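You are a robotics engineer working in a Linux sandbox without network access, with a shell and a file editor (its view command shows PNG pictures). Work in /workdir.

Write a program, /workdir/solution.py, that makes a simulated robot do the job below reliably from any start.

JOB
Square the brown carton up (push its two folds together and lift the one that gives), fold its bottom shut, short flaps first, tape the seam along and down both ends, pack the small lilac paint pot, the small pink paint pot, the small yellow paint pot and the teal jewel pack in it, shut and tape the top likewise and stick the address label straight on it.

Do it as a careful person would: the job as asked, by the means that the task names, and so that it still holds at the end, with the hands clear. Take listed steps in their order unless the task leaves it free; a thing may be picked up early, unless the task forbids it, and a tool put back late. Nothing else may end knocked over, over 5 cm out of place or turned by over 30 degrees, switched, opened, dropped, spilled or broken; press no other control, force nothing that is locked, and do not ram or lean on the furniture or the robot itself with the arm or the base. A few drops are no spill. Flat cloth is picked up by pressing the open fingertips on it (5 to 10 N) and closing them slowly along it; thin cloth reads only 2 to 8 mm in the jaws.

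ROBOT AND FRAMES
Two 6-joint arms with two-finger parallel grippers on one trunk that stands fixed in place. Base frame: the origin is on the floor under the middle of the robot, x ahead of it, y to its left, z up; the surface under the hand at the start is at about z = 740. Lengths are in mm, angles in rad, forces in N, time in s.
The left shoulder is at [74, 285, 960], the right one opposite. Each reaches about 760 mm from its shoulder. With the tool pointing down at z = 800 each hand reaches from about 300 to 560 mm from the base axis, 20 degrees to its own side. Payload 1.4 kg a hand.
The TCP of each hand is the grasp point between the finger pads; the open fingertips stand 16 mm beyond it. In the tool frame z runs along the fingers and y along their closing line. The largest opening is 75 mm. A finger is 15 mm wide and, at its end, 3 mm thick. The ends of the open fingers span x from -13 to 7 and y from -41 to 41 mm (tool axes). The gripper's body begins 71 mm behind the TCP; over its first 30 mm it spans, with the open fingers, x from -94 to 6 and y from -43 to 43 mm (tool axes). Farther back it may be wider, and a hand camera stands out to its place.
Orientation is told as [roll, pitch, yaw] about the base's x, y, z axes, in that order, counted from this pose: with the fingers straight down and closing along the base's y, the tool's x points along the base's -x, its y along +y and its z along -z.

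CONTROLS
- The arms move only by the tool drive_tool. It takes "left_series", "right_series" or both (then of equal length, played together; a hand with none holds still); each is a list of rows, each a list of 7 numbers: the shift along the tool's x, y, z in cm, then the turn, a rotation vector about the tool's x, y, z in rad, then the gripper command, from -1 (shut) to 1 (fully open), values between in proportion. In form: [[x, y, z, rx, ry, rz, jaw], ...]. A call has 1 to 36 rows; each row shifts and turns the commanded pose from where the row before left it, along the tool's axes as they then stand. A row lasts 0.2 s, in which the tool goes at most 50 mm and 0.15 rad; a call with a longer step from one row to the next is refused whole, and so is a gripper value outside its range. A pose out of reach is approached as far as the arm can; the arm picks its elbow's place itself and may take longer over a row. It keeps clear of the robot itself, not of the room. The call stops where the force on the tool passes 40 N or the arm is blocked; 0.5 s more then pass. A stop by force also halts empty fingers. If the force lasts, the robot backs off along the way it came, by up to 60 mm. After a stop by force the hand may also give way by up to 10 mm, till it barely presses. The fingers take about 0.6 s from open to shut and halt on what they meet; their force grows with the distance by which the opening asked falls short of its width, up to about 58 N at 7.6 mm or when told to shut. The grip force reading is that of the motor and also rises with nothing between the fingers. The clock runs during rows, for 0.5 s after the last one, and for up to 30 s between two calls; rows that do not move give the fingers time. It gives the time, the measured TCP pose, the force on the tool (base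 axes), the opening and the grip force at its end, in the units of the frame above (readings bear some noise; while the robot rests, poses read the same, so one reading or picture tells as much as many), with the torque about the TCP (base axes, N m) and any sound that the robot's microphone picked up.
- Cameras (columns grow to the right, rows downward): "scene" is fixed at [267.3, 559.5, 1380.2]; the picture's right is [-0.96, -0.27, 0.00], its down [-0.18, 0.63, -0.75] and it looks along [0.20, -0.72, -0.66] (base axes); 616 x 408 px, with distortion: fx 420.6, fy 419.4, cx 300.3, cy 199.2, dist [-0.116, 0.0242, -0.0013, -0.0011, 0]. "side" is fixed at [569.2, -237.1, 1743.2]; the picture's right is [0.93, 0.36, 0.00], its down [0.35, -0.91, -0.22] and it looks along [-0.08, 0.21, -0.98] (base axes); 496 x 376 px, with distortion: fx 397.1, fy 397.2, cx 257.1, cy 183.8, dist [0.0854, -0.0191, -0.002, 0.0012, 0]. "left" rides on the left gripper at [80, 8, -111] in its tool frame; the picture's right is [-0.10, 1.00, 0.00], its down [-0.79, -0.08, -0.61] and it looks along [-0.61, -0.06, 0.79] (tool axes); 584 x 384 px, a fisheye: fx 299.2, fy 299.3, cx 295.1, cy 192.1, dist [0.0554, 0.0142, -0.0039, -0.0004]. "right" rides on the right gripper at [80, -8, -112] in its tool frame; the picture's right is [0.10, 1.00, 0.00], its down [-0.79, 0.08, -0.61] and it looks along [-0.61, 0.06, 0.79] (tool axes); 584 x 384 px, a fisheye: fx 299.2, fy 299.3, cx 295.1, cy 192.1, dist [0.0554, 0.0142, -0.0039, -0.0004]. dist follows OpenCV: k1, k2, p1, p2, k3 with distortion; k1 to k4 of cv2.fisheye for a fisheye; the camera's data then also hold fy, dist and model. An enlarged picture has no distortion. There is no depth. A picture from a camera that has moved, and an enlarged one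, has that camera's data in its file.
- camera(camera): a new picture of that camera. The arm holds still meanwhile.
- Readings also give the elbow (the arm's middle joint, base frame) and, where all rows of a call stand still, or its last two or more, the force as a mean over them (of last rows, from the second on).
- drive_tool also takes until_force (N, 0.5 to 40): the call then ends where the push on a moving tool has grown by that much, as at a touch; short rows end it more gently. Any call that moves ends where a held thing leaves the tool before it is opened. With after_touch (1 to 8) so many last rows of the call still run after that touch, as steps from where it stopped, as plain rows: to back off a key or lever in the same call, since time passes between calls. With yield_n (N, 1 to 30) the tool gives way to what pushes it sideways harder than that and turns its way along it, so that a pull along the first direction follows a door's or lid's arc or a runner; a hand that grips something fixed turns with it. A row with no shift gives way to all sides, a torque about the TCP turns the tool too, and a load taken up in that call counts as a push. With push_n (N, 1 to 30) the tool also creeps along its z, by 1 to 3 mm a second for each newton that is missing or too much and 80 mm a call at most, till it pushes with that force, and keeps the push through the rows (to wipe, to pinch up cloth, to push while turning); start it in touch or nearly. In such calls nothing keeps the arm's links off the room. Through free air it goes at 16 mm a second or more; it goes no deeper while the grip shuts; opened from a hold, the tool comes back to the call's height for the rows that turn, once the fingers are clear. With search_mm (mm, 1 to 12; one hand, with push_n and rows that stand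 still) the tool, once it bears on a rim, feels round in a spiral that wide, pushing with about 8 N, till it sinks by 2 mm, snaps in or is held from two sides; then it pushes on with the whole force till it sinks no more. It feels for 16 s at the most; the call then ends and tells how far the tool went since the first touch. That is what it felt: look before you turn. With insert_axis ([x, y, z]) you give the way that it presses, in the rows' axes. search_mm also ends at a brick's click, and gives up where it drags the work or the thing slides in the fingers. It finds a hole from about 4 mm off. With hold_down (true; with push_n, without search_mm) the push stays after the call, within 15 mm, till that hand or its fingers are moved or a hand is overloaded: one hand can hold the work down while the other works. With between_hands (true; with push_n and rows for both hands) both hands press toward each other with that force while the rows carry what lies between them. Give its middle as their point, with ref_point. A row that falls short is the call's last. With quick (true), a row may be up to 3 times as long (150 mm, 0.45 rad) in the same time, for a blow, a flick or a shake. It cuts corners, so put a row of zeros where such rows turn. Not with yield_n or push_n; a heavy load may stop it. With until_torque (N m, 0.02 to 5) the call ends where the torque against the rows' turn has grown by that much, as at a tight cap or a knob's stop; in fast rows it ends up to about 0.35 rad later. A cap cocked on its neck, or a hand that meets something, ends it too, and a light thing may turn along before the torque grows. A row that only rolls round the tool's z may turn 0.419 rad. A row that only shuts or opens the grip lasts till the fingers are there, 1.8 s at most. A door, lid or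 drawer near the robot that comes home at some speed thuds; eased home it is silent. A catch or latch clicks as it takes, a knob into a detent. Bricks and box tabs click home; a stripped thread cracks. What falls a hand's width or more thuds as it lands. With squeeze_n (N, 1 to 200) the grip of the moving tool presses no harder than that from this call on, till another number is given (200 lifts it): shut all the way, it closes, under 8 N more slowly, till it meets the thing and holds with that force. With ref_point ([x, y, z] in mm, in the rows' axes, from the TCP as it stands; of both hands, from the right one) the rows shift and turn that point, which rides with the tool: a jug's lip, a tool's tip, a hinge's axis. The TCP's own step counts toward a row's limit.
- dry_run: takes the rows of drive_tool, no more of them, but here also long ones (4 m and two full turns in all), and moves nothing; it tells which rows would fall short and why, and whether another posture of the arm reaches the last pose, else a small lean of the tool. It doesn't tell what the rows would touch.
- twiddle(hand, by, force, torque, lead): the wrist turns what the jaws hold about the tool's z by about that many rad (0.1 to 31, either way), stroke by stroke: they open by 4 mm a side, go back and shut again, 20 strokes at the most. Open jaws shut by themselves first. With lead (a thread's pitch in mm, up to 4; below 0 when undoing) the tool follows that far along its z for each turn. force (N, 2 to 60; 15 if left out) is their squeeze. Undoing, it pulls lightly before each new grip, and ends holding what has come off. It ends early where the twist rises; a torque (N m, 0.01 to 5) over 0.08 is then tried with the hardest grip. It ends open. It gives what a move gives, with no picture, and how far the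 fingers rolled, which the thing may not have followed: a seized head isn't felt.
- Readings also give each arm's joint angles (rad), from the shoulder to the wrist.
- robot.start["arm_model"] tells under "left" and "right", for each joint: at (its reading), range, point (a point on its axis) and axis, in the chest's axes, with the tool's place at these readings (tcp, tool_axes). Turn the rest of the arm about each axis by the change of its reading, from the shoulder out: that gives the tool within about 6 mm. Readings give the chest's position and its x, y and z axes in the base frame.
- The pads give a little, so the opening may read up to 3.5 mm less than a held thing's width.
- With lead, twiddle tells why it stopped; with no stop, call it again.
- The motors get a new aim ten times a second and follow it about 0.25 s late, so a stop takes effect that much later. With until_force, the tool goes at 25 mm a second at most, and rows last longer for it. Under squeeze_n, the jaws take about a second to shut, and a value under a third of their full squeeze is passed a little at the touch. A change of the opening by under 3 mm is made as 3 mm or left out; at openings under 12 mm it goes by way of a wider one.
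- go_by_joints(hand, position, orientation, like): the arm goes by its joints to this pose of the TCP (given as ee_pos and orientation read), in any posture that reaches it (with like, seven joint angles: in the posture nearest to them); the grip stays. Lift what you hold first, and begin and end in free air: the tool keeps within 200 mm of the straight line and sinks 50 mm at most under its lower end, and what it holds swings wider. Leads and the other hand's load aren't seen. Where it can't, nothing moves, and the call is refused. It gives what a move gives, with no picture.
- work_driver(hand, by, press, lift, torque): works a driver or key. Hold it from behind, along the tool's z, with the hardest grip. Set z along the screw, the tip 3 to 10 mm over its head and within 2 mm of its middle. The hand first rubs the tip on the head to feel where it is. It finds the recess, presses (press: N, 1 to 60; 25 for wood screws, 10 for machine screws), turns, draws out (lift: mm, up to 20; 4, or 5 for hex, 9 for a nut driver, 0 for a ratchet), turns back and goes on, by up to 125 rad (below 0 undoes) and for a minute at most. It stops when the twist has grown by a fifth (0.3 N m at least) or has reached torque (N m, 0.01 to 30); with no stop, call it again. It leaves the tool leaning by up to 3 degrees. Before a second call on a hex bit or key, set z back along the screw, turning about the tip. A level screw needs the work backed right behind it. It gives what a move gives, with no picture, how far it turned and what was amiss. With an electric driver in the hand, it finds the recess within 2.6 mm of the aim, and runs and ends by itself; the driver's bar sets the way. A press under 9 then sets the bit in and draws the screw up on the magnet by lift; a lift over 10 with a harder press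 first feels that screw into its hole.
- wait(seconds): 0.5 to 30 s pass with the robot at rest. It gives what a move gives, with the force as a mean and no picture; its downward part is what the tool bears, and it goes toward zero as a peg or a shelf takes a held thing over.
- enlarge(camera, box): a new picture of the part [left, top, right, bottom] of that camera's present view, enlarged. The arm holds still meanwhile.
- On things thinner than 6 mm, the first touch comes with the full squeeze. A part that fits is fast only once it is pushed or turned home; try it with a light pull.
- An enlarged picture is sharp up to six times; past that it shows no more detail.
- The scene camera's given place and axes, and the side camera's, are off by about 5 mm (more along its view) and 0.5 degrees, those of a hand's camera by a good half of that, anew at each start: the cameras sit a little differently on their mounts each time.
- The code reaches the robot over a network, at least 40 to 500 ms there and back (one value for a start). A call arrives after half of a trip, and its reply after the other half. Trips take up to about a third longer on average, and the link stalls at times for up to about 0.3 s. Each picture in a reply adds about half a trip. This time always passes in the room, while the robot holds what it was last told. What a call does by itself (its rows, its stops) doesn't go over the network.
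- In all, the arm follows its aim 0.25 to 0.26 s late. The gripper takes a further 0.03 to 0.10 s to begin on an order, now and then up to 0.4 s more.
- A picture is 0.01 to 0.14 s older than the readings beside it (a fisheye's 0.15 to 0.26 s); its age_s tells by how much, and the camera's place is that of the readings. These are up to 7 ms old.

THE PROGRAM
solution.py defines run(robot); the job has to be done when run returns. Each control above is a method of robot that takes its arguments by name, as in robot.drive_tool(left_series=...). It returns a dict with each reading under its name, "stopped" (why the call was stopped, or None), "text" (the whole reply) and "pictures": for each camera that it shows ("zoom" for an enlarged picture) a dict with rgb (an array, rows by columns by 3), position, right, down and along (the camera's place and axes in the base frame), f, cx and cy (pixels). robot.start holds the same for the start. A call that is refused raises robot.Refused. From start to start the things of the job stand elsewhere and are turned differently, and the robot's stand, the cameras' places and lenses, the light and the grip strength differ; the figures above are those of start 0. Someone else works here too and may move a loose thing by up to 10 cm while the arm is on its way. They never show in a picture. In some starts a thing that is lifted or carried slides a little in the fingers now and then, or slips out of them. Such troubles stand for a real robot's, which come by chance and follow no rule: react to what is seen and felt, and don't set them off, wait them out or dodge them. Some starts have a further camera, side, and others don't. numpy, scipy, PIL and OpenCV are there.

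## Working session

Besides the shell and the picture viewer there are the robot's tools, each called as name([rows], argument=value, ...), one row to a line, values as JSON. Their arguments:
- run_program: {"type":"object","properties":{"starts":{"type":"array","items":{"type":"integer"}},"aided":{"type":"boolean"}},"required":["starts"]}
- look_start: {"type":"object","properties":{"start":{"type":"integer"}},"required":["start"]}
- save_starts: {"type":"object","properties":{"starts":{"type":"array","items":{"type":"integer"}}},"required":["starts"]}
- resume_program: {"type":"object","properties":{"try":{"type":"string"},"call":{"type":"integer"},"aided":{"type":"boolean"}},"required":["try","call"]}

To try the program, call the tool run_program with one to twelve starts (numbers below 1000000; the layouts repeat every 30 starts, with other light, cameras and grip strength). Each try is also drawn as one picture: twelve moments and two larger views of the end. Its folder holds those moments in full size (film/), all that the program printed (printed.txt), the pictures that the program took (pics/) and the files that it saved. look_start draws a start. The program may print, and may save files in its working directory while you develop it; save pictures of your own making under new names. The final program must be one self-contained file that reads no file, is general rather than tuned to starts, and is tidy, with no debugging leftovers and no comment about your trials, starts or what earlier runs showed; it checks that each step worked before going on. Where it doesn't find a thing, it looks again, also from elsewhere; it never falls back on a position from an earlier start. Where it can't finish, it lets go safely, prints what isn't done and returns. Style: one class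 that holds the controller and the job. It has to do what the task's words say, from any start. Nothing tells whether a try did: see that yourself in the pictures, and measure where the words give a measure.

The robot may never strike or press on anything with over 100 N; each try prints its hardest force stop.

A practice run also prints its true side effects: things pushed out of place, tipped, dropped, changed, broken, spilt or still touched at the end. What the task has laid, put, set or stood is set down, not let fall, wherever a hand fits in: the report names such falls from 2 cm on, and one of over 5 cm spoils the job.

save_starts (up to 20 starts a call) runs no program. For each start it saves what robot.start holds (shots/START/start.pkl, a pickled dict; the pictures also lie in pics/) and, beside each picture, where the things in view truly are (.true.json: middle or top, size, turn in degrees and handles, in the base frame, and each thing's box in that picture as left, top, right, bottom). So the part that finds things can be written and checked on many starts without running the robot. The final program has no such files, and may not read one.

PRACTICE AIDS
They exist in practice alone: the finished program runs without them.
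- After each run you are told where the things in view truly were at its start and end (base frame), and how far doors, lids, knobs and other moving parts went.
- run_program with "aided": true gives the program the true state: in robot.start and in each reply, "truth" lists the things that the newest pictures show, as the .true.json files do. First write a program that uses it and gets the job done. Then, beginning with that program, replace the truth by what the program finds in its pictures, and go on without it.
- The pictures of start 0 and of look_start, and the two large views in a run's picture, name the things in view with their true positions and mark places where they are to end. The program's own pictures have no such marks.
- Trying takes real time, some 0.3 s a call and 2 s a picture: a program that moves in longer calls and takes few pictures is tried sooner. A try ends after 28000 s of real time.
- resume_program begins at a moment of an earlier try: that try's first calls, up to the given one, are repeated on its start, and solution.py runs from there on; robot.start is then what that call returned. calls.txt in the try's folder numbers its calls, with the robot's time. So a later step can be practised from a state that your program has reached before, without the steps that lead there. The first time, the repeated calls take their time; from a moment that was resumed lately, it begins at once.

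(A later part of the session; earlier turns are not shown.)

```bash
cd /workdir; ls; cat build.sh; wc -l src/*.py solution.py; cat src/g_goods.py
```

```text
__pycache__
build.sh
dev
log.txt
pics
runs
shots
solution.py
src
start0
v
x
#!/bin/bash
# build.sh [experiment.py] : solution.py = src/* (+ dev tail + experiment); dev/S.py = importable copy
cd /workdir
cat src/[a-y]_*.py dev/tail.py > dev/S.py
if [ -n "$1" ]; then cat dev/S.py "$1" > solution.py; else cat src/[a-z]_*.py > solution.py; fi
python3 -m py_compile solution.py
   273 src/a_math.py
    87 src/b_const.py
   317 src/b_see.py
   319 src/c_motion.py
   190 src/d_calib.py
   145 src/e_find.py
   124 src/f_plan.py
   221 src/g_goods.py
   165 src/h_erect.py
   184 src/i_fold.py
   333 src/j_tape.py
   126 src/k_pack.py
    83 src/l_label.py
    56 src/m_job.py
     4 src/z_run.py
  2616 solution.py
  5243 total
    # ------------------------------------------------------------ the goods

    @staticmethod
    def grasping(hand, name, azimuth, tilt, sideways=0):
        R = lean(azimuth, sideways, tilt)
        way = Way(UP * 773, R, 64, STILL)
        if name == 'jewel pack':
            skew = wrap(azimuth, 180)
            way = Way(UP * (758 + abs(sideways) / 2) - 9 * heading(azimuth - skew), R, min(66 + abs(skew) / 2, OPEN), STILL)
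        above = shifted(way, UP * 55 - R[:, 2] * 15)
        return [above], [shifted(way, UP * 30)], [way], [shifted(way, UP * 22, jaw=0)]

    def grasps(self, name, place, most=90):
        """The styles in which to take a thing, tilted by so much at the most; first those that suit its packing."""
        ahead = bearing(place.at - BASE['right']) - place.yaw
        if name == 'jewel pack':
            square = ahead - wrap(ahead, 180)
            styles = itertools.product([square + d for d in (0, 15, -15, 30, -30)] + [square + 180], range(-24, 61, 8), (0, 12, -12))
            cost = lambda azimuth, tilt, sideways: abs(tilt - 14) + 1.5 * abs(wrap(azimuth, 180)) + 1.5 * abs(sideways)
        else:
            styles = itertools.product([ahead + d for d in range(-75, 76, 15)], range(-18, 65, 6), (0, 15, -15))
            cost = lambda azimuth, tilt, sideways: abs(tilt - 16) + .15 * abs(azimuth - ahead) + 5 * abs(sideways)
        return [(name, *style) for style in sorted(styles, key=lambda style: cost(*style)) if style[1] <= most]

    @staticmethod
    def dragging(hand, top, shift, R):
        """A fingertip presses on a thing's top, behind its middle, and draws it along."""
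        way = touch(top * UP - 9 * unit(shift), R, -UP)
        drawn = [shifted(way, shift * share, force=2 * unit(shift) - 3 * UP) for share in (.05, .5, 1)]
        return ([shifted(way, 45 * UP + shift / 3)], [shifted(way, 12 * UP)], [way._replace(force=-3 * UP)], drawn,
                [shifted(way, shift), shifted(way, shift + 15 * UP), shifted(way, 1.3 * shift + 45 * UP)])

    def draw_in(self, name):
        """Drag one of the goods that the right hand cannot grasp to where it does better."""
        place, top = self.places[name], 2 * self.middle(name)[2] - TABLE
        others = [b for other, parts in self.things.items() if other != name for b in parts]
        best, most, before = None, -8, self.access(name)
        for shift in np.c_[np.vstack([ring(70, count=14), ring(45, count=9)]), np.zeros(23)]:
            end = place._replace(at=place.at + turn('z', place.yaw) @ shift)
            gap = min(room(shell(sum(self.on_the_way(name, place, end, 0)[1:], [])), others).min() + 5, self.inset(end.at) - 30)
            after = self.access(name, place=end) if gap > 0 else before
            if after < before + 6:
                continue
            for h in HANDS:
                ahead, lack = bearing(place.at - BASE[h]) - place.yaw, min(AMPLE - min(after, AMPLE), 20) / 4
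                task = {h: (self.dragging, [(top, shift, aim(ahead + d, tilt, roll))
                                            for tilt in (40, 57, 66, 75) for roll in (0, 60, -60, 90, -90) for d in (0, 15, -15)])}
                value = min(AMPLE, gap, self.rehearse(name, place, [task], floor=most + lack)[0]) - lack
                if value > most + .1:
                    best, most = task, value
        if best is None:
            raise Trouble(f'the {name} is out of reach')
        plan = self.approach(name, best)
        self.follow(plan, 1, step=12)
        self.settle(*plan)
        self.follow(plan, 2, step=4, hold=2)
        self.follow(plan, 3, step=5, hold=2)
        self.follow(plan, 4, step=10)

    def take(self, name, depth=0):
        """Pick up one of the goods."""
        for _ in range(6):
            self.stand_by('left')
            self.watch('right', self.middle(name), 230)
            place = self.locate(name, ['right'])
            if self.access(name) < -4:
                self.draw_in(name)
                continue
            task = {'right': (self.grasping, self.grasps(name, place, STEEP if self.access(name, STEEP) >= 5 else 90))}
            if depth < 2:
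                self.clear_for(name, task, depth + 1)
            plan = self.approach(name, task)
            self.follow(plan, 1, step=15)
            self.settle('right')
            self.follow(plan, 2, step=8)
            self.settle('right', tries=1)
            self.relieve('right')
            self.grip('right', 0, squeeze_n=14)
            place, (p, R) = self.places[name], self.pose('right')
            if 36 < self.width('right') < 52:
                if name == 'jewel pack':
                    place = place._replace(yaw=place.yaw + wrap(bearing(R[:, 1]) - 90 - place.yaw, 180))
                place = place._replace(at=place.at - R[:, 1] * (1, 1, 0) * ((self.middle(name) - p) @ R[:, 1]))
                self.hold = hold_of(name, place, (p, R))
                self.held, self.cargo['right'] = (name, R.T @ turn('z', place.yaw)), self.hold[1]
                self.things.pop(name)
                self.follow(plan, 3, step=8, hold=2)
                if self.holds(name):
                    return
            else:
                self.grip('right', plan['right'][0][0].jaw)
                self.follow(plan, 0, step=15)
        raise Trouble(f'the {name} does not come up')

    def relieve(self, hand):
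        """Let a hand that has met the table early stop pressing on it, so that its fingers can move."""
        short = self.pose(hand)[0][2] - self.goal[hand].p[2]
        if short > 3:
            self.move(**{hand: shifted(self.goal[hand], (short + 1) * UP)}, hold=1)

    def holds(self, name):
        """Whether the right hand still has it; if not, it is taken to lie under the hand."""
        if self.width('right') > 30:
            return True
        self.held = self.cargo['right'] = None
        self.move(right=shifted(self.goal['right'], UP * 50, jaw=OPEN))
        self.note(name, self.places[name]._replace(at=self.goal['right'].p * (1, 1, 0)))
        return False

    def let_go(self):
        self.grip('right', 56)
        self.held = self.cargo['right'] = None

    def free_spots(self, name, passed, blocks, toward):
        """Places for one of the goods, out of the way of some spheres and blocks, each after its cost."""
        spots = MAP[::5, ::5].reshape(-1, 3)
        reach = norm((spots - BASE['right'])[:, :2])
        spots = spots[(self.inset(spots) > 42) & (reach > 200) & (reach < 620)]
        probes = np.c_[spots + UP * 760, np.full(len(spots), 42 if name == 'jewel pack' else 24)]
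        others = [CHEST] + [b for other, parts in self.things.items() if other != name for b in parts]
        gap = np.min([clearance(probes, b) for b in others + blocks], 0)
        low = passed[passed[:, 2] - passed[:, 3] < 800]
        if len(low):
            gap = np.minimum(gap, (spatial.distance.cdist(probes[:, :2], low[:, :2]) - low[:, 3]).min(1) - probes[:, 3])
        reach = norm((spots - BASE['right'])[:, :2])
        cost = (4 * np.maximum(55 - gap, 0) + 2 * np.maximum(reach - 440, 0) + 2 * np.maximum(290 - reach, 0)
                + 3 * np.maximum(270 - norm(spots - vec(*WORK, 0)), 0) + .2 * norm(spots - toward))
        return [(cost[k], spots[k]) for k in np.argsort(cost) if gap[k] > 15][:60]

    def setting(self, name, passed, blocks):
        """The legs by which the right hand sets what it holds down at the best free spot."""
        old, R, best, least = self.places[name].at, self.pose('right')[1], None, math.inf
        for (cost, spot), swing in itertools.product(self.free_spots(name, passed, blocks, old) + [(900, old)], (0, 30, -30, 60, -60)):
            G = turn('z', bearing(spot - BASE['right']) - bearing(old - BASE['right']) + swing) @ R
            way = Way(spot + UP * TABLE - G @ self.hold[0], G, 0, STILL, NOTHING)
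            ways = shifted(way, UP * 55), shifted(way, UP * 14), shifted(way, UP * 1.5), shifted(way, UP * 50, jaw=56)
            floor = AMPLE - (least - cost) / 20
            with self.reserving(blocks):
                value = min(AMPLE, self.ease('right', [ways[0], ways[1]._replace(jaw=56), ways[3]], ('table', *HANDS), floor))
            if value > floor:
                best, least = [[way] for way in ways], cost + 20 * (AMPLE - value)
        return best

    def set_down(self, passed=NOTHING, blocks=()):
        """Set what the right hand holds down at a free spot; False if it is lost on the way."""
        name, axes = self.held
        plan = {'right': self.setting(name, passed, list(blocks))}
        if not self.convey(name, plan['right'][0][0]):
            return False
        self.follow(plan, 1, step=12)
        self.settle('right', tries=1)
        self.follow(plan, 2, step=5)
        p, R = self.pose('right')
        self.let_go()
        self.note(name, Place((p + R @ self.hold[0]) * (1, 1, 0), bearing(R @ axes[:, 0])))
        self.follow(plan, 3, step=15)
        return True

    def relocate(self, name, passed, blocks, depth=0):
        """Set one of the goods down elsewhere, within easy reach."""
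        for _ in range(3):
            self.take(name, depth)
            if self.set_down(passed, blocks):
                return
        raise Trouble(f'the {name} keeps slipping')

    def convey(self, name, way):
        """Carry what the right hand holds to a pose; False if it is lost on the way."""
        inward = unit((BASE['right'] - self.goal['right'].p) * (1, 1, 0))
        lifts = [shifted(self.goal['right'], UP * 35 + inward * back) for back in (0, 15, 30, -15)]
        self.move(right=max(lifts, key=lambda lift: min(5, self.ease('right', [lift], ['table']))), step=12)
        for via in self.route('right', way):
            for _ in range(3):
                if not self.holds(name):
                    return False
                if not self.move(right=via, step=30, by_joints=True):
                    break
        return self.holds(name)

    @contextlib.contextmanager
    def reserving(self, blocks):
        self.things['reserved'] = blocks
        try:
            yield
        finally:
            del self.things['reserved']

    def access(self, name, tilt=90, place=None):
        """The room that there is to take one of the goods with the hand tilted by no more than so much."""
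        place = place or self.places[name]
        return self.rehearse(name, place, [{'right': (self.grasping, self.grasps(name, place, tilt))}], (*GOODS, 'blank'))[0]

    def gather(self):
        """While the blank lies flat, move those of the goods that would be hard to get at beside the standing carton."""
        places = self.usual(PACKING + (0, 1.6 * self.table.yaw), 50 - self.table.yaw / 2), self.usual(WORK + (25, 0), 25)
        blocks = [block(place.at, turn('z', place.yaw), (-120, -85, TABLE), (120, 85, 920)) for place in places]
        for name in sorted(GOODS, key=lambda name: norm(self.middle(name) - BASE['right'])):
            with self.reserving(blocks):
                later = self.access(name)
            if later < min(self.access(name) - 3, 9) or name in self.in_the_way(NOTHING, blocks):
                self.relocate(name, NOTHING, blocks)

    def make_room(self, passed, blocks, depth=0, spare=None):
        for name in self.in_the_way(passed, blocks):
            if name != spare:
                self.relocate(name, passed, blocks, depth)

    def clear_for(self, name, task, depth=0):
        if self.rehearse(name, self.places[name], [task])[0] < 3:
            self.make_room(self.rehearse(name, self.places[name], [task], GOODS)[1], [], depth, spare=name)

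    def position(self, name, mover, ideal, swings, tasks, feet, sweep=0):
        """Clear a place at which some tasks can be done, and have the mover bring a thing there."""
        for bonus in (70, 100, 130, 160, 200, 250, 300, 300):
            station, stop = self.choose_station(name, ideal, swings, tasks, feet, sweep, bonus)
            way = self.on_the_way(name, self.places[name], stop, 0, 9) + self.on_the_way(name, stop, station, sweep, 9)
            self.make_room(self.rehearse(name, station, tasks, GOODS)[1], sum(way, []))
            if station is self.places[name]:
                return
            mover(stop)
```

```bash
cd /workdir; cat src/k_pack.py; cat src/m_job.py; cat src/z_run.py
```

```text
    # ------------------------------------------------------------ turning over and packing

    @staticmethod
    def flipping(hand, R, upended):
        """Pinched near its near end, the carton swings down, is set on its far edge and rolls on onto its taped bottom.

        One that has come to stand on its far end is pinched at the same spot, and goes on from there.
        """
        out = vec(0, SIDE[hand], 0)

        def pinch(x, z, spin, gap=0, force=5.5):
            return touch(vec(x, 0, z) + out * (78.5 + gap), turn('y', spin) @ R, -out, -force * out)

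        first, *lift = [(-15, 932, -25)] if upended else [(-85, 826, 0), (-70, 880, -5), (-40, 935, -15)]
        arc = [(-15 + 220 * s, TABLE + 220 * c, 10) for c, s, _ in map(heading, (10, 20, 30, 38))]
        return ([shifted(pinch(*first, 35, 0), 12 * UP)], [pinch(*first, 12, 0)], [pinch(*first)],
                [pinch(*point) for point in (*lift, (-15, 972, -25), (-15, 972, 10))],
                [pinch(*point) for point in (*arc, (125, 880, 10), (125, 838, 10))], [pinch(125, 838, 10, 0, 0), pinch(125, 845, 10, 40, 0)])

    def turning(self, upended=False):
        return {h: (self.flipping, [(R, upended) for R in self.pinches(vec(0, SIDE[h], 0), bearing(vec(*WORK, 0) - BASE[h]) - 25)])
                for h in HANDS}

    def roll_over(self, name):
        """One try at turning the carton; notes the places at which it may then stand."""
        plan, place = self.approach(name, self.turning(name != 'carton')), self.places[name]
        self.follow(plan, 1, step=12)
        self.settle(*HANDS)
        self.follow(plan, 2, step=4, hold=2)
        self.follow(plan, 3, step=7, swing=.05, hold=3)
        if norm(self.pose('left')[0] - self.pose('right')[0]) < norm(self.goal['left'].p - self.goal['right'].p) - 18:
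            self.move(**{h: shifted(self.goal[h], 40 * SIDE[h] * heading(place.yaw + 90), force=STILL) for h in HANDS})
        else:
            self.follow(plan, 4, step=6, swing=.05, hold=3)
            self.follow(plan, 5, step=10)
        self.note('carton', Place(place.at + 38 * heading(place.yaw), place.yaw, UPRIGHT))
        self.note('upended carton', Place(place.at, place.yaw))

    def flip(self):
        """Turn the carton over, until it stands with its tape out of sight."""
        for tries_left in range(4, -1, -1):
            states = {name: self.places[name] for name in ('carton', 'upended carton') if name in self.places}
            name = self.tell_apart(states) if len(states) > 1 else next(iter(states))
            if name == 'carton' and self.places[name].shape[0] < 880:
                if not bottom_is_up(self.pictures_of(self.middle(name)), self.places[name]):
                    return
                self.note(name, self.places[name]._replace(shape=BOTTOM_UP))
            if tries_left:
                if name == 'carton':
                    self.set_up(25, range(-24, 25, 6), [self.turning()], sweep=50)
                self.roll_over(name)
        raise Trouble('the carton does not turn over')

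    @staticmethod
    def lowering(hand, slot, hold, sideways, tilt):
        """The hand goes into the carton nearly upright, and leans there so that what it holds comes down at a slot."""
        (foot, cargo), R = hold, lean(0, sideways, tilt)
        way = Way(vec(*slot, FLOOR + 3 - ((cargo[:, :3] - foot) @ R[2]).min()) - R @ foot, R, 0, STILL, cargo)
        down = [way._replace(p=vec(x, way.p[1] * share, way.p[2] + height), R=lean(0, sideways, upright))
                for x, share, height, upright in ((5, .3, 968 - way.p[2], 20), (6, .7, 88, 6),
                                                   (way.p[0] / 2, .9, 60, tilt / 2.5), (way.p[0] + 1, 1, 40, tilt - 3))]
        return down[:1], down[1:], [way], [w._replace(jaw=56, cargo=NOTHING) for w in down[::-1]]

    def packing(self, slot, hold):
        """The task of setting one of the goods in the carton, in the styles that keep best off its walls."""
        sides = [block(STILL, turn('z', angle), (half, -200, TABLE), (half + 99, 200, RIM['top'] + FLAP))
                 for angle, half in ((0, 110), (180, 110), (90, 75), (-90, 75))]

        def room_left(style):
            way, spheres = self.lowering('right', *style)[2][0], gripper(56)
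            return room(np.c_[way.p + spheres[:, :3] @ way.R.T, spheres[:, 3]], sides).min()

        styles = [(slot, hold, math.copysign(sideways, slot[1]), tilt) for sideways in (17, 20) for tilt in range(9, 25, 3)]
        return {'right': (self.lowering, sorted(styles, key=room_left, reverse=True)[:2])}

    def lower_into(self, name, slot):
        """Take what the right hand holds down to a slot; returns the plan, or None if the thing is lost on the way."""
        for more in (0, 3, 6):
            task = self.packing(slot + more * np.sign(slot) * (1, .5), self.hold)
            plan = self.approach('carton', task)
            if not self.holds(name):
                return None
            self.follow(plan, 1, step=12)
            self.settle('right')
            self.follow(plan, 2, step=6)
            self.settle('right', tries=1)
            off = self.pose('right')[0] - plan['right'][2][0].p
            if off[2] < 6 + more and norm(off[:2]) < 7 + more:
                return plan
            self.move(right=plan['right'][1][::-1] + plan['right'][0], step=14)
        raise Trouble(f'the {name} does not get down to the carton\'s floor')

    def put_in(self, name, side):
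        slot = vec(38 if name == 'jewel pack' else 29, 35 * side)
        for _ in range(4):
            if self.access(name, STEEP) < 5:
                self.relocate(name, NOTHING, [])
            self.take(name)
            over = carried(self.places['carton'], self.lowering('right', *self.packing(slot, self.hold)['right'][1][0])[0])[0]
            plan = self.convey(name, over) and self.lower_into(name, slot)
            if plan:
                self.let_go()
                self.follow(plan, 3, step=14, hold=4)
                carton = self.places['carton']
                place, views = Place(carton.at + turn('z', carton.yaw) @ vec(*slot, FLOOR - TABLE), carton.yaw), self.pictures_of(self.middle('carton'))
                inside = fit(views, KINDS[name].model, place, (8, 10), 16).match > .35
                astray = None if inside else self.search(views, name, norm(MAP - carton.at) > 140)
                if astray is None:
                    return self.packed.append(name)
                self.note(name, astray)
        raise Trouble(f'the {name} does not get into the carton')

    def pack(self):
        """The hand reaches only the carton's far half, so the carton is turned round between two pairs of goods."""
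        def handiness(name):
            task = {'right': (self.grasping, self.grasps(name, self.places[name])[:12])}
            return min(self.rehearse(name, self.places[name], [task], floor=0)[0], 10) - norm(self.places[name].at - BASE['right']) / 100

        hold = hold_of(GOODS[0], Place(STILL, 0), self.grasping('right', GOODS[0], 0, 16)[2][0])
        for yaw, side in ((35, 1), (35, -1), (52, 1), (52, -1))[len(self.packed):]:
            self.set_up(yaw, (-10, 0, 10), [self.packing(vec(29, 35 * side), hold)], PACKING, overhang=35)
            self.put_in(max((name for name in GOODS if name not in self.packed), key=handiness), side)
            if len(self.packed) == 2:
                place = self.places['carton']
                self.note('carton', place._replace(yaw=place.yaw + 180, shape=(*place.shape[:2], *np.roll(place.shape[2:], 2))))

    # ------------------------------------------------------------ the whole job

    def prepare(self):
        """Calibrate the arms and cameras, and find everything."""
        if self.table is None or not self.places:
            self.begin()
            shots = self.survey()
            self.swing_to(**PARK)
            self.calibrate(shots)
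            self.map_table(shots)
        for name in ('blank', 'tape gun', 'label', *GOODS):
            if name not in self.places:
                self.seek(name)
        self.gun_home = self.places['tape gun']

    def withdraw(self):
        """Stop pressing, set down what the hands hold, and take them clear."""
        self.move(**dict.fromkeys(HANDS, Way(force=STILL)), hold=2)
        if self.cargo['left'] is not None:
            self.stand_by('right')
            self.lay_gun(self.gun_rest or self.gun_home)
        if self.held:
            self.set_down()
        for h in HANDS:
            self.stand_by(h)

    def work(self):
        """Do the steps in turn; after a setback, withdraw and take the step up again where it stands."""
        steps = {'find the things': self.prepare,
                 'square the carton up': self.erect,
                 'shut and tape the bottom': lambda: self.close('bottom', self.turning(), 50),
                 'turn the carton over': self.flip,
                 'pack the goods': self.pack,
                 'shut and tape the top': lambda: self.close('top', self.labelling()),
                 'stick the label on': self.stick_label,
                 'put the tape gun back': self.return_gun}
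        undone = []
        for what, step in steps.items():
            if undone and (step != self.return_gun or self.gun_rest is None) or not self.persist(what, step):
                undone.append(what)
        self.cargo['right'] = self.cargo['right'] if self.held else None
        self.persist('take the hands clear', self.withdraw)
        print('Not done: ' + ', '.join(undone) if undone else 'The parcel is packed, taped and labelled.')

    def persist(self, what, step, tries=3):
        for _ in range(tries):
            try:
                if self.upset:
                    self.withdraw()
                self.upset = False
                step()
                return True
            except Exception as trouble:
                print(f'Trying to {what}: {trouble}')
                self.upset = True
        return False


def run(robot):
    Packer(robot).work()
```

```bash
cd /workdir; cat src/b_const.py; ls runs | tail -20
```

```text
# ---------------------------------------------------------------- hands and things

GOODS = ('lilac pot', 'pink pot', 'yellow pot', 'jewel pack')
OPEN = 75.0
FINGERTIPS = vec([7, -38.5, 15.3], [7, 38.5, 15.3])     # as a hand camera sees the open ones
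TIP_CORNERS = vec([(x, y, 16) for x in (-4, 7) for y in (-2.5, 2.5)])
CHEST = block(np.zeros(3), np.eye(3), (-200, -440, 780), (168, 440, 865))
SHOULDER = {h: block(BASE[h], np.eye(3), (-52, -52, -100), (52, 52, 70)) for h in HANDS}
PARK = {h: Way(vec(215, 385 * SIDE[h], 1020), aim(0, 12)) for h in HANDS}
SURVEY = {
    'left': [[.43, .52, 1.35, .71, 2.29, -.28], [.65, -.37, 2.29, .6, 2.1, -1.39],
             [.18, .41, 2.66, -1.34, 1.64, -1.84], [-.17, -.12, 1.73, 1.08, 1.18, .99],
             [.74, -.3, 2.6, .19, 2.13, 1.3], [-.15, .57, 2.24, -.96, .66, 1.5],
             [-.41, -.43, 2.53, .67, .66, -.94], [-.28, .81, 1.29, .96, .31, -.84]],
    'right': [[-.17, .23, 2.06, .7, .53, .36], [.07, .01, 2.75, -.88, .53, 1.69],
              [.59, -.4, 2.08, .74, 1.48, 1.54], [0, 1, .95, 1.09, .37, .18],
              [-.43, -.14, 2.86, -.68, .49, -1.89], [.83, -.01, 2.78, -.66, 2.13, -1.55],
              [-.12, -.2, 1.81, 1.11, 1.12, -1.8], [.4, .47, 1.1, .95, 1.68, -.52]]}
# Spread of the errors: shift and turn of a fixed camera or an arm's base; for an arm also its
# joint offsets and the shift and turn of its camera.
HAND_SPREAD = vec([6] * 3 + [.008, .008, .002] + [.015] * 3 + [.04] * 3 + [3] * 3 + [.005] * 3)
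FIXED_SPREAD = vec([7] * 3 + [.009] * 3)


WORK = vec(400, 20)                                     # where both arms work best
PACKING = vec(380, -40)                                 # where the right hand gets upright into the carton
STILL = np.zeros(3)
NOTHING = np.zeros((0, 4))
SLACK = 8                                               # by which the blank slides up to the left fingertip
LABEL_ASIDE = -30                                       # from the seam to the label's middle
BAR = 22                                                # N with which a hand holds the carton down for taping
STEEP = 30                                              # greatest tilt of a grasp that suits the packing
AMPLE = 14                                              # mm of room that are enough for any move


def tip_at(point, R, force=STILL, jaw=0):
    return Way(vec(point) - 16 * R[:, 2], R, jaw, vec(force))


def touch(point, R, toward, force=STILL, jaw=0):
    """The way whose fingertip bears on a face at the point, coming at it along toward."""
    weight = np.exp(TIP_CORNERS @ (toward @ R) / 1.5)
    return Way(vec(point) - R @ (weight @ TIP_CORNERS / weight.sum()), R, jaw, vec(force))


def shifted(way, shift, **changes):
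    return way._replace(p=way.p + shift, **changes)


def carried(place, ways):
    """Ways given in a thing's frame, in the base frame."""
    G = turn('z', place.yaw)
    return [way._replace(p=place.at + G @ way.p, R=G @ way.R, force=G @ way.force) for way in ways]


def towed(way, start, end, drag=0):
    """Ways that take a hand along with a thing from one place to another, in the frame of the first."""
    shift, swing = (end.at - start.at) @ turn('z', start.yaw), end.yaw - start.yaw
    ways = [carried(Place(shift * share, swing * share), [way])[0] for share in np.linspace(0, 1, 5)]
    return [w._replace(force=w.force + drag * unit(ways[-1].p - way.p + 1e-6)) for w in ways]


def hinged(inward, angle):
    """For a flap folded inward by an angle: the direction from its hinge to its edge, and that of folding on."""
    sin, cos = math.sin(deg(angle)), math.cos(deg(angle))
    return inward * sin + UP * cos, inward * cos - UP * sin


def beside(R, out):
    """Whether a shut hand with its fingertip on a wall keeps clear of that wall."""
    spheres = gripper(0)
    points = (spheres[:, :3] - 16 * UP) @ R.T
    return (points @ out - spheres[:, 3] + 7 > .12 * norm(points)).all()


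class Trouble(Exception):
    """A step cannot be done."""


class HeldUp(Trouble):
    """An arm does not get to where it should go."""


class Slipped(Trouble):
    """A hand has lost what it was carrying."""


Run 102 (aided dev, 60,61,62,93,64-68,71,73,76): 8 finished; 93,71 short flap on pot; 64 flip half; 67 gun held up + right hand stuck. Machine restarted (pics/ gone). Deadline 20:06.
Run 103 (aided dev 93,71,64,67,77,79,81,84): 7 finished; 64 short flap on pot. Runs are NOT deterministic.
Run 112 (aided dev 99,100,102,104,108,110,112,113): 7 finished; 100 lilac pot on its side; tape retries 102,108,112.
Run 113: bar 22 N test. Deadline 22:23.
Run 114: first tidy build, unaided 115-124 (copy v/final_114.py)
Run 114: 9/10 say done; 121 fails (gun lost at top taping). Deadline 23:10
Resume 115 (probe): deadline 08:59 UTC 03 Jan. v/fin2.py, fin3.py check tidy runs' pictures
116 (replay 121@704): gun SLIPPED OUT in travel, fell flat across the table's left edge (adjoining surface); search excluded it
114_start122
114_start123
114_start124
115_start120
116_start121
117_start121
118_start121
119_start125
119_start126
119_start127
119_start128
119_start129
119_start130
119_start131
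119_start132
119_start133
119_start134
119_start136
119_start137
120_start132
```

```bash
cd /workdir; cat src/e_find.py; cat src/f_plan.py
```

```text
    # ------------------------------------------------------------ keeping track of things

    def inset(self, points):
        """How far points lie inside the table's near and side edges."""
        own = (points - self.table.at) @ turn('z', self.table.yaw)
        return np.minimum(own[..., 0], np.minimum(own[..., 1], self.table.shape[0] - own[..., 1]))

    def note(self, name, place):
        self.places[name], self.things[name] = place, blocks_of(name, place)
        return place

    def forget(self, name):
        self.things.pop(name, None)
        return self.places.pop(name)

    def search(self, views, name, allowed=True):
        """Find a thing anywhere on the table; once it has been handled, the tape gun may lie any way round and jut out."""
        kind, yaws, margin = KINDS[name], KINDS[name].yaws, 10
        if name == 'tape gun' and self.gun_home:
            yaws, margin = range(-120, 240, 4), -220
        for guess in scout(views, kind.marks, yaws, (self.inset(MAP) > margin) & allowed):
            if guess.match > .05:
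                place = fit(views, kind.model, guess._replace(shape=(2,) * (name == 'blank')), (5, *kind.spread))
                if place.match > kind.least - .05 and place.doubt[:2].max() < 4:
                    return place
        return None

    def map_table(self, shots):
        """Find the table and everything on it, and level the calibration by them."""
        shots, found = [self.tinted(shot) for shot in shots], {}
        small = ('tape gun', 'label', *GOODS)
        for names, reaches in ((small[:1], (20, 14, 10, 7, 5, 4)), (small, (8, 6, 4, 3, 3)), ((*small, 'blank', 'card'), ())):
            views = [self.place(shot) for shot in shots]
            self.table = table_frame(views)
            found.update((name, place) for name in names if name not in found
                         for place in [self.search(views, name)] if place)
            self.level(shots, found, reaches)
        for name, place in found.items():
            self.note(name, fit(views, KINDS[name].model, place, (2, *KINDS[name].spread)))
        corner, axes, width = self.table.at, turn('z', self.table.yaw), self.table.shape[0]
        self.things['room'] = [block(corner, axes, (-900, -500, 0), (1500, 2, 2000))]
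        beside = ((MAP - corner) @ axes)[(votes(views, 'teal', TABLE + 20) > .3) & (self.inset(MAP) < 0)]
        beside = beside[(beside[:, 0] > 0) & (beside[:, 1] > width)]
        if len(beside) > 100:
            low, high = np.percentile(beside, (1, 99), 0)
            self.things['room'].append(block(corner, axes, (*low[:2] - 10, 0), (*high[:2] + 10, TABLE + 45)))
        for h in HANDS:
            self.goal[h] = Way(*self.pose(h), *self.goal[h][2:])

    def pictures_of(self, point):
        """Views from the fixed cameras, and from the hand cameras that face a point."""
        names = list(self.fixed)
        for h in HANDS:
            (p, R), (offset, axes) = self.pose(h), self.mount[h]
            if unit(point - p - R @ offset) @ R @ axes[:, 2] > .55:
                names.append(h)
        return [self.look(name) for name in names]

    def watch(self, hand, point, distance, aside=0):
        """Take a hand to where its camera has a clear view of a point."""
        offset, axes = self.mount[hand]
        ahead = bearing(point - BASE[hand]) + aside
        for share, tilt, swing in itertools.product((1, .8, 1.25, 1.6), (25, 10, 40, 55, 0), (0, 20, -20, 40, -40)):
            R = aim(ahead - SIDE[hand] * swing, tilt)
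            way = Way(point - R @ (axes @ unit((0, -.3, 1)) * distance * share + offset), R, OPEN, STILL)
            if self.ease(hand, [way], floor=25) > 25:
                with contextlib.suppress(Trouble):
                    return self.travel(hold=4, **{hand: way})
                break
        return self.travel(hold=4, **{hand: PARK[hand]})

    def middle(self, name):
        blocks = self.things[name]
        return np.mean([b.centre for b in blocks], 0)

    def track(self, views, name):
        """A thing's place in some views: where it was last, or else near there. None if it is not made out."""
        def best(starts, spread):
            return max((fit(views, kind.model, start, spread) for start in starts), key=lambda place: place.match)

        kind, last = KINDS[name], self.places[name]
        found = [best([last], (6, *kind.spread))]
        if name == 'blank' and found[0].match < .75:
            found.append(best([last._replace(shape=(opening,)) for opening in (2, 12, 25, 40, 55, 70, 85)], (14, 6, 6)))
        if max(place.match for place in found) < (.72 if kind.marks else .62):
            near = norm(MAP - last.at) < (450 if name == 'tape gun' else 280)
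            if name == 'blank' or not kind.marks:
                lump = [('brown', TABLE + 12 + (self.middle(name)[2] - TABLE) * .8, np.vstack([ring(35), ring(75)]))]
                peak = (next(scout(views, lump, [0], (self.inset(MAP) > 0) & near)).at - self.middle(name))[:2]
                for shape in [last.shape] + [place.shape for place in found[1:] if abs(place.shape[0] - last.shape[0]) > 10]:
                    starts = [nudged(last._replace(shape=shape), np.r_[xy, yaw, np.zeros(len(shape))])
                              for yaw in (0, -20, 20, -40, 40) for xy in np.vstack([(0, 0), peak, peak + ring(45, count=6)])]
                    found.append(best([best(starts, np.r_[30, 15, np.minimum(kind.spread[1:], 2)])], (6, *kind.spread)))
            if kind.marks:
                found += filter(None, [self.search(views, name, near)])
        place = max(found, key=lambda place: place.match)
        if norm(place.at - last.at) > 6:
            place = best([place], (6, *kind.spread))
        return place if place.match > kind.least and place.doubt[:2].max() < 2.2 else None

    def locate(self, name, hands=HANDS):
        """Measure a thing's place anew; where that fails, some hands go to look from elsewhere."""
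        for aside in (0, 35, -35, None):
            place = self.track(self.pictures_of(self.middle(name)), name)
            if place:
                return self.note(name, place)
            if aside is not None:
                for h in hands:
                    self.watch(h, self.middle(name), 400, aside)
        raise Trouble(f'the {name} is not to be seen')

    def inspect(self, name, hands=HANDS):
        """Step back and measure a thing's place."""
        for h in hands:
            self.watch(h, self.middle(name), 400)
        return self.locate(name, hands)

    def tell_apart(self, states):
        """Of some places, each under the name of its kind, keep the one that the pictures bear out; returns that name."""
        for name, place in states.items():
            self.note(name, place)
        middle = np.mean([self.middle(name) for name in states], 0)
        for aside in (0, 35, -35):
            for h in HANDS:
                self.watch(h, middle, 400, aside)
            views = self.pictures_of(middle)
            found = {name: place for name in states for place in [self.track(views, name)] if place}
            if found:
                for name in states:
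                    self.forget(name)
                name = max(found, key=lambda name: found[name].match)
                self.note(name, found[name])
                return name
        raise Trouble('the carton is not to be seen')

    def seek(self, name):
        """Look all over the table for a thing that has not been seen."""
        for x, y in ((200, 150), (400, 150), (120, 330), (300, 380), (150, 750), (400, 750)):
            point = self.table.at + turn('z', self.table.yaw) @ vec(x, y, TABLE)
            self.watch('right' if y < 500 else 'left', point, 330)
            place = self.search(self.pictures_of(point), name)
            if place:
                return self.note(name, place)
        raise Trouble(f'the {name} is nowhere to be seen')

    # ------------------------------------------------------------ planning
    # A recipe gives, for a hand and a style, some legs: lists of ways in the frame of the thing worked on.
    # A task holds a recipe and the styles to choose from for each hand that takes part.

    def styled(self, hand, place, recipe, styles, ignore, floor=-math.inf):
        """The legs of the first style that leaves a hand ample room, or else of the best, and that room."""
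        best = None
        for style in styles:
            legs = [carried(place, leg) for leg in recipe(hand, *style)]
            value = self.ease(hand, sum(legs, []), ignore, floor)
            if value > floor:
                best, floor = legs, value
            if floor >= AMPLE:
                break
        return best, floor

    def rehearse(self, name, place, tasks, ignore=(), floor=-math.inf):
        """The least room that some tasks leave with the thing at that place, and the spheres that the arms pass."""
        least, passed = math.inf, [NOTHING]
        for task in tasks:
            for h, (recipe, styles) in task.items():
                legs, value = self.styled(h, place, recipe, styles, (name, 'table', *HANDS, *ignore), floor)
                if legs is None:
                    return floor, None
                least = min(least, value)
                passed += [self.spheres(h, self.solve(h, way)[0], way) for way in sum(legs, [])]
        return least, np.vstack(passed)

    @staticmethod
    def on_the_way(name, start, end, sweep, count=5):
        """The blocks of a thing at some places between two; at the last it also sweeps so far ahead."""
        change = np.r_[(end.at - start.at)[:2], end.yaw - start.yaw, np.zeros(len(start.shape))]
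        way = [blocks_of(name, nudged(start, change * share)) for share in np.linspace(0, 1, count + int(abs(change[2]) / 25))]
        return way[:-1] + [way[-1] + blocks_of(name, end._replace(at=end.at + sweep * heading(end.yaw))) * (sweep > 0)]

    def in_the_way(self, passed, blocks):
        """Those of the goods that stand in the way of some spheres and blocks, the nearest first."""
        names = [name for name in GOODS if name in self.things and
                 min(room(passed, self.things[name]).min(), room(shell(self.things[name]), blocks).min(initial=99)) < 10]
        return sorted(names, key=lambda name: norm(self.middle(name) - BASE['right']))

    def footing(self, place, feet):
        """How far the points on which a thing has to rest lie inside the table's edges."""
        return self.inset(place.at + feet @ turn('z', place.yaw).T).min()

    def passage(self, name, end, fixtures, feet):
        """The room that a thing has on its way to a place, and its first stop: that place, or one clear of an obstacle."""
        def room_between(a, b):
            first, *rest = (room(np.c_[at + own[:, :3] @ turn('z', yaw).T, own[:, 3]], fixtures)
                            for at, yaw in zip(np.linspace(a.at, b.at, 14), np.linspace(a.yaw, b.yaw, 14)))
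            return AMPLE + 2 * (np.min(rest, 0) - np.minimum(first, 14)).min()

        now = self.places[name]
        own = shell(blocks_of(name, now._replace(at=STILL, yaw=0)), 8)
        best = room_between(now, end), end
        for shift, yaw in itertools.product(np.vstack([(0, 0), ring(45, count=8), ring(85, count=8)]), (end.yaw, now.yaw)):
            stop = now._replace(at=now.at + vec(*shift, 0), yaw=yaw)
            if best[0] < AMPLE - 6 and self.footing(stop, feet) > -10 and room_between(now, stop) > AMPLE - 2:
                best = max(best, (min(AMPLE, room_between(stop, end)) - 4, stop), key=lambda way: way[0])
        return best

    def choose_station(self, name, ideal, swings, tasks, feet, sweep, bonus, reach=150):
        """A place near the ideal one at which a thing stands firm and the tasks can be done, and the first stop on the way."""
        now = self.places[name]
        fixtures = [CHEST] + [b for other, blocks in self.things.items() if other not in (name, *GOODS) for b in blocks]
        steps = np.arange(-reach, reach + 1, 25)
        wishes = [(math.hypot(x, y, 3 * swing), now._replace(at=ideal.at + vec(x, y, 0), yaw=ideal.yaw + swing))
                  for x, y, swing in itertools.product(steps, steps, swings) if math.hypot(x, y) <= reach]
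        if min(swings) - 8 < now.yaw - ideal.yaw < max(swings) + 8:
            wishes.append((math.hypot(norm(now.at - ideal.at), 3 * (now.yaw - ideal.yaw)) - bonus, now))
        best, least = None, 600
        for cost, place in sorted(wishes, key=lambda wish: wish[0]):
            floor = AMPLE - (least - cost) / 15
            value = min(AMPLE, self.footing(place, feet))
            if value > floor:
                way = self.on_the_way(name, now, place, sweep)
                value = min(value, room(shell(way[-1]), fixtures).min() + 5)
            if value > floor:
                left, passed = self.rehearse(name, place, tasks, GOODS, floor)
                value = min(value, left)
            if value > floor:
                left, stop = self.passage(name, place, fixtures, feet)
                cost += 15 * (AMPLE - min(value, left)) + 50 * len(self.in_the_way(passed, sum(way, [])))
                if cost < least:
                    best, least = (place, stop), cost
        if best is None:
            raise Trouble(f'there is no room on the table to work on the {name}')
        return best

    def approach(self, name, task, ignore=()):
        """Take the hands to the start of a task and look again from there; returns each hand's legs."""
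        for _ in range(4):
            place, plan = self.places[name], {}
            for h, (recipe, choice) in task.items():
                plan[h], value = self.styled(h, place, recipe, choice, (name, 'table', *HANDS, *ignore))
                if value < -15:
                    raise Trouble(f'the {h} hand cannot get at the {name}')
            for h in HANDS:
                if h not in task and self.cargo[h] is None:
                    self.stand_by(h)
            try:
                self.travel(hold=4, **{h: legs[0][0] for h, legs in plan.items()})
            except HeldUp:
                self.locate(name, [h for h in HANDS if self.cargo[h] is None])
                continue
            now = self.track(self.pictures_of(self.middle(name)), name)
            if now is None:
                now = self.inspect(name, [h for h in HANDS if self.cargo[h] is None])
                if norm(now.at - place.at) < 8 and abs(now.yaw - place.yaw) < 4:
                    self.travel(**{h: legs[0][0] for h, legs in plan.items()})
            self.note(name, now)
            if norm(now.at - place.at) < 8 and abs(now.yaw - place.yaw) < 4:
                return self.moved_along(plan, place, now)
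        raise Trouble(f'the {name} does not stay put')

    @staticmethod
    def moved_along(plan, old, new):
        change = Place(new.at - turn('z', new.yaw - old.yaw) @ old.at, new.yaw - old.yaw)
        return {h: [carried(change, leg) for leg in legs] for h, legs in plan.items()}

    def follow(self, plan, leg, hands=HANDS, **options):
        """Play one leg of a plan."""
        return self.move(**{h: legs[leg] for h, legs in plan.items() if h in hands}, **options)
```

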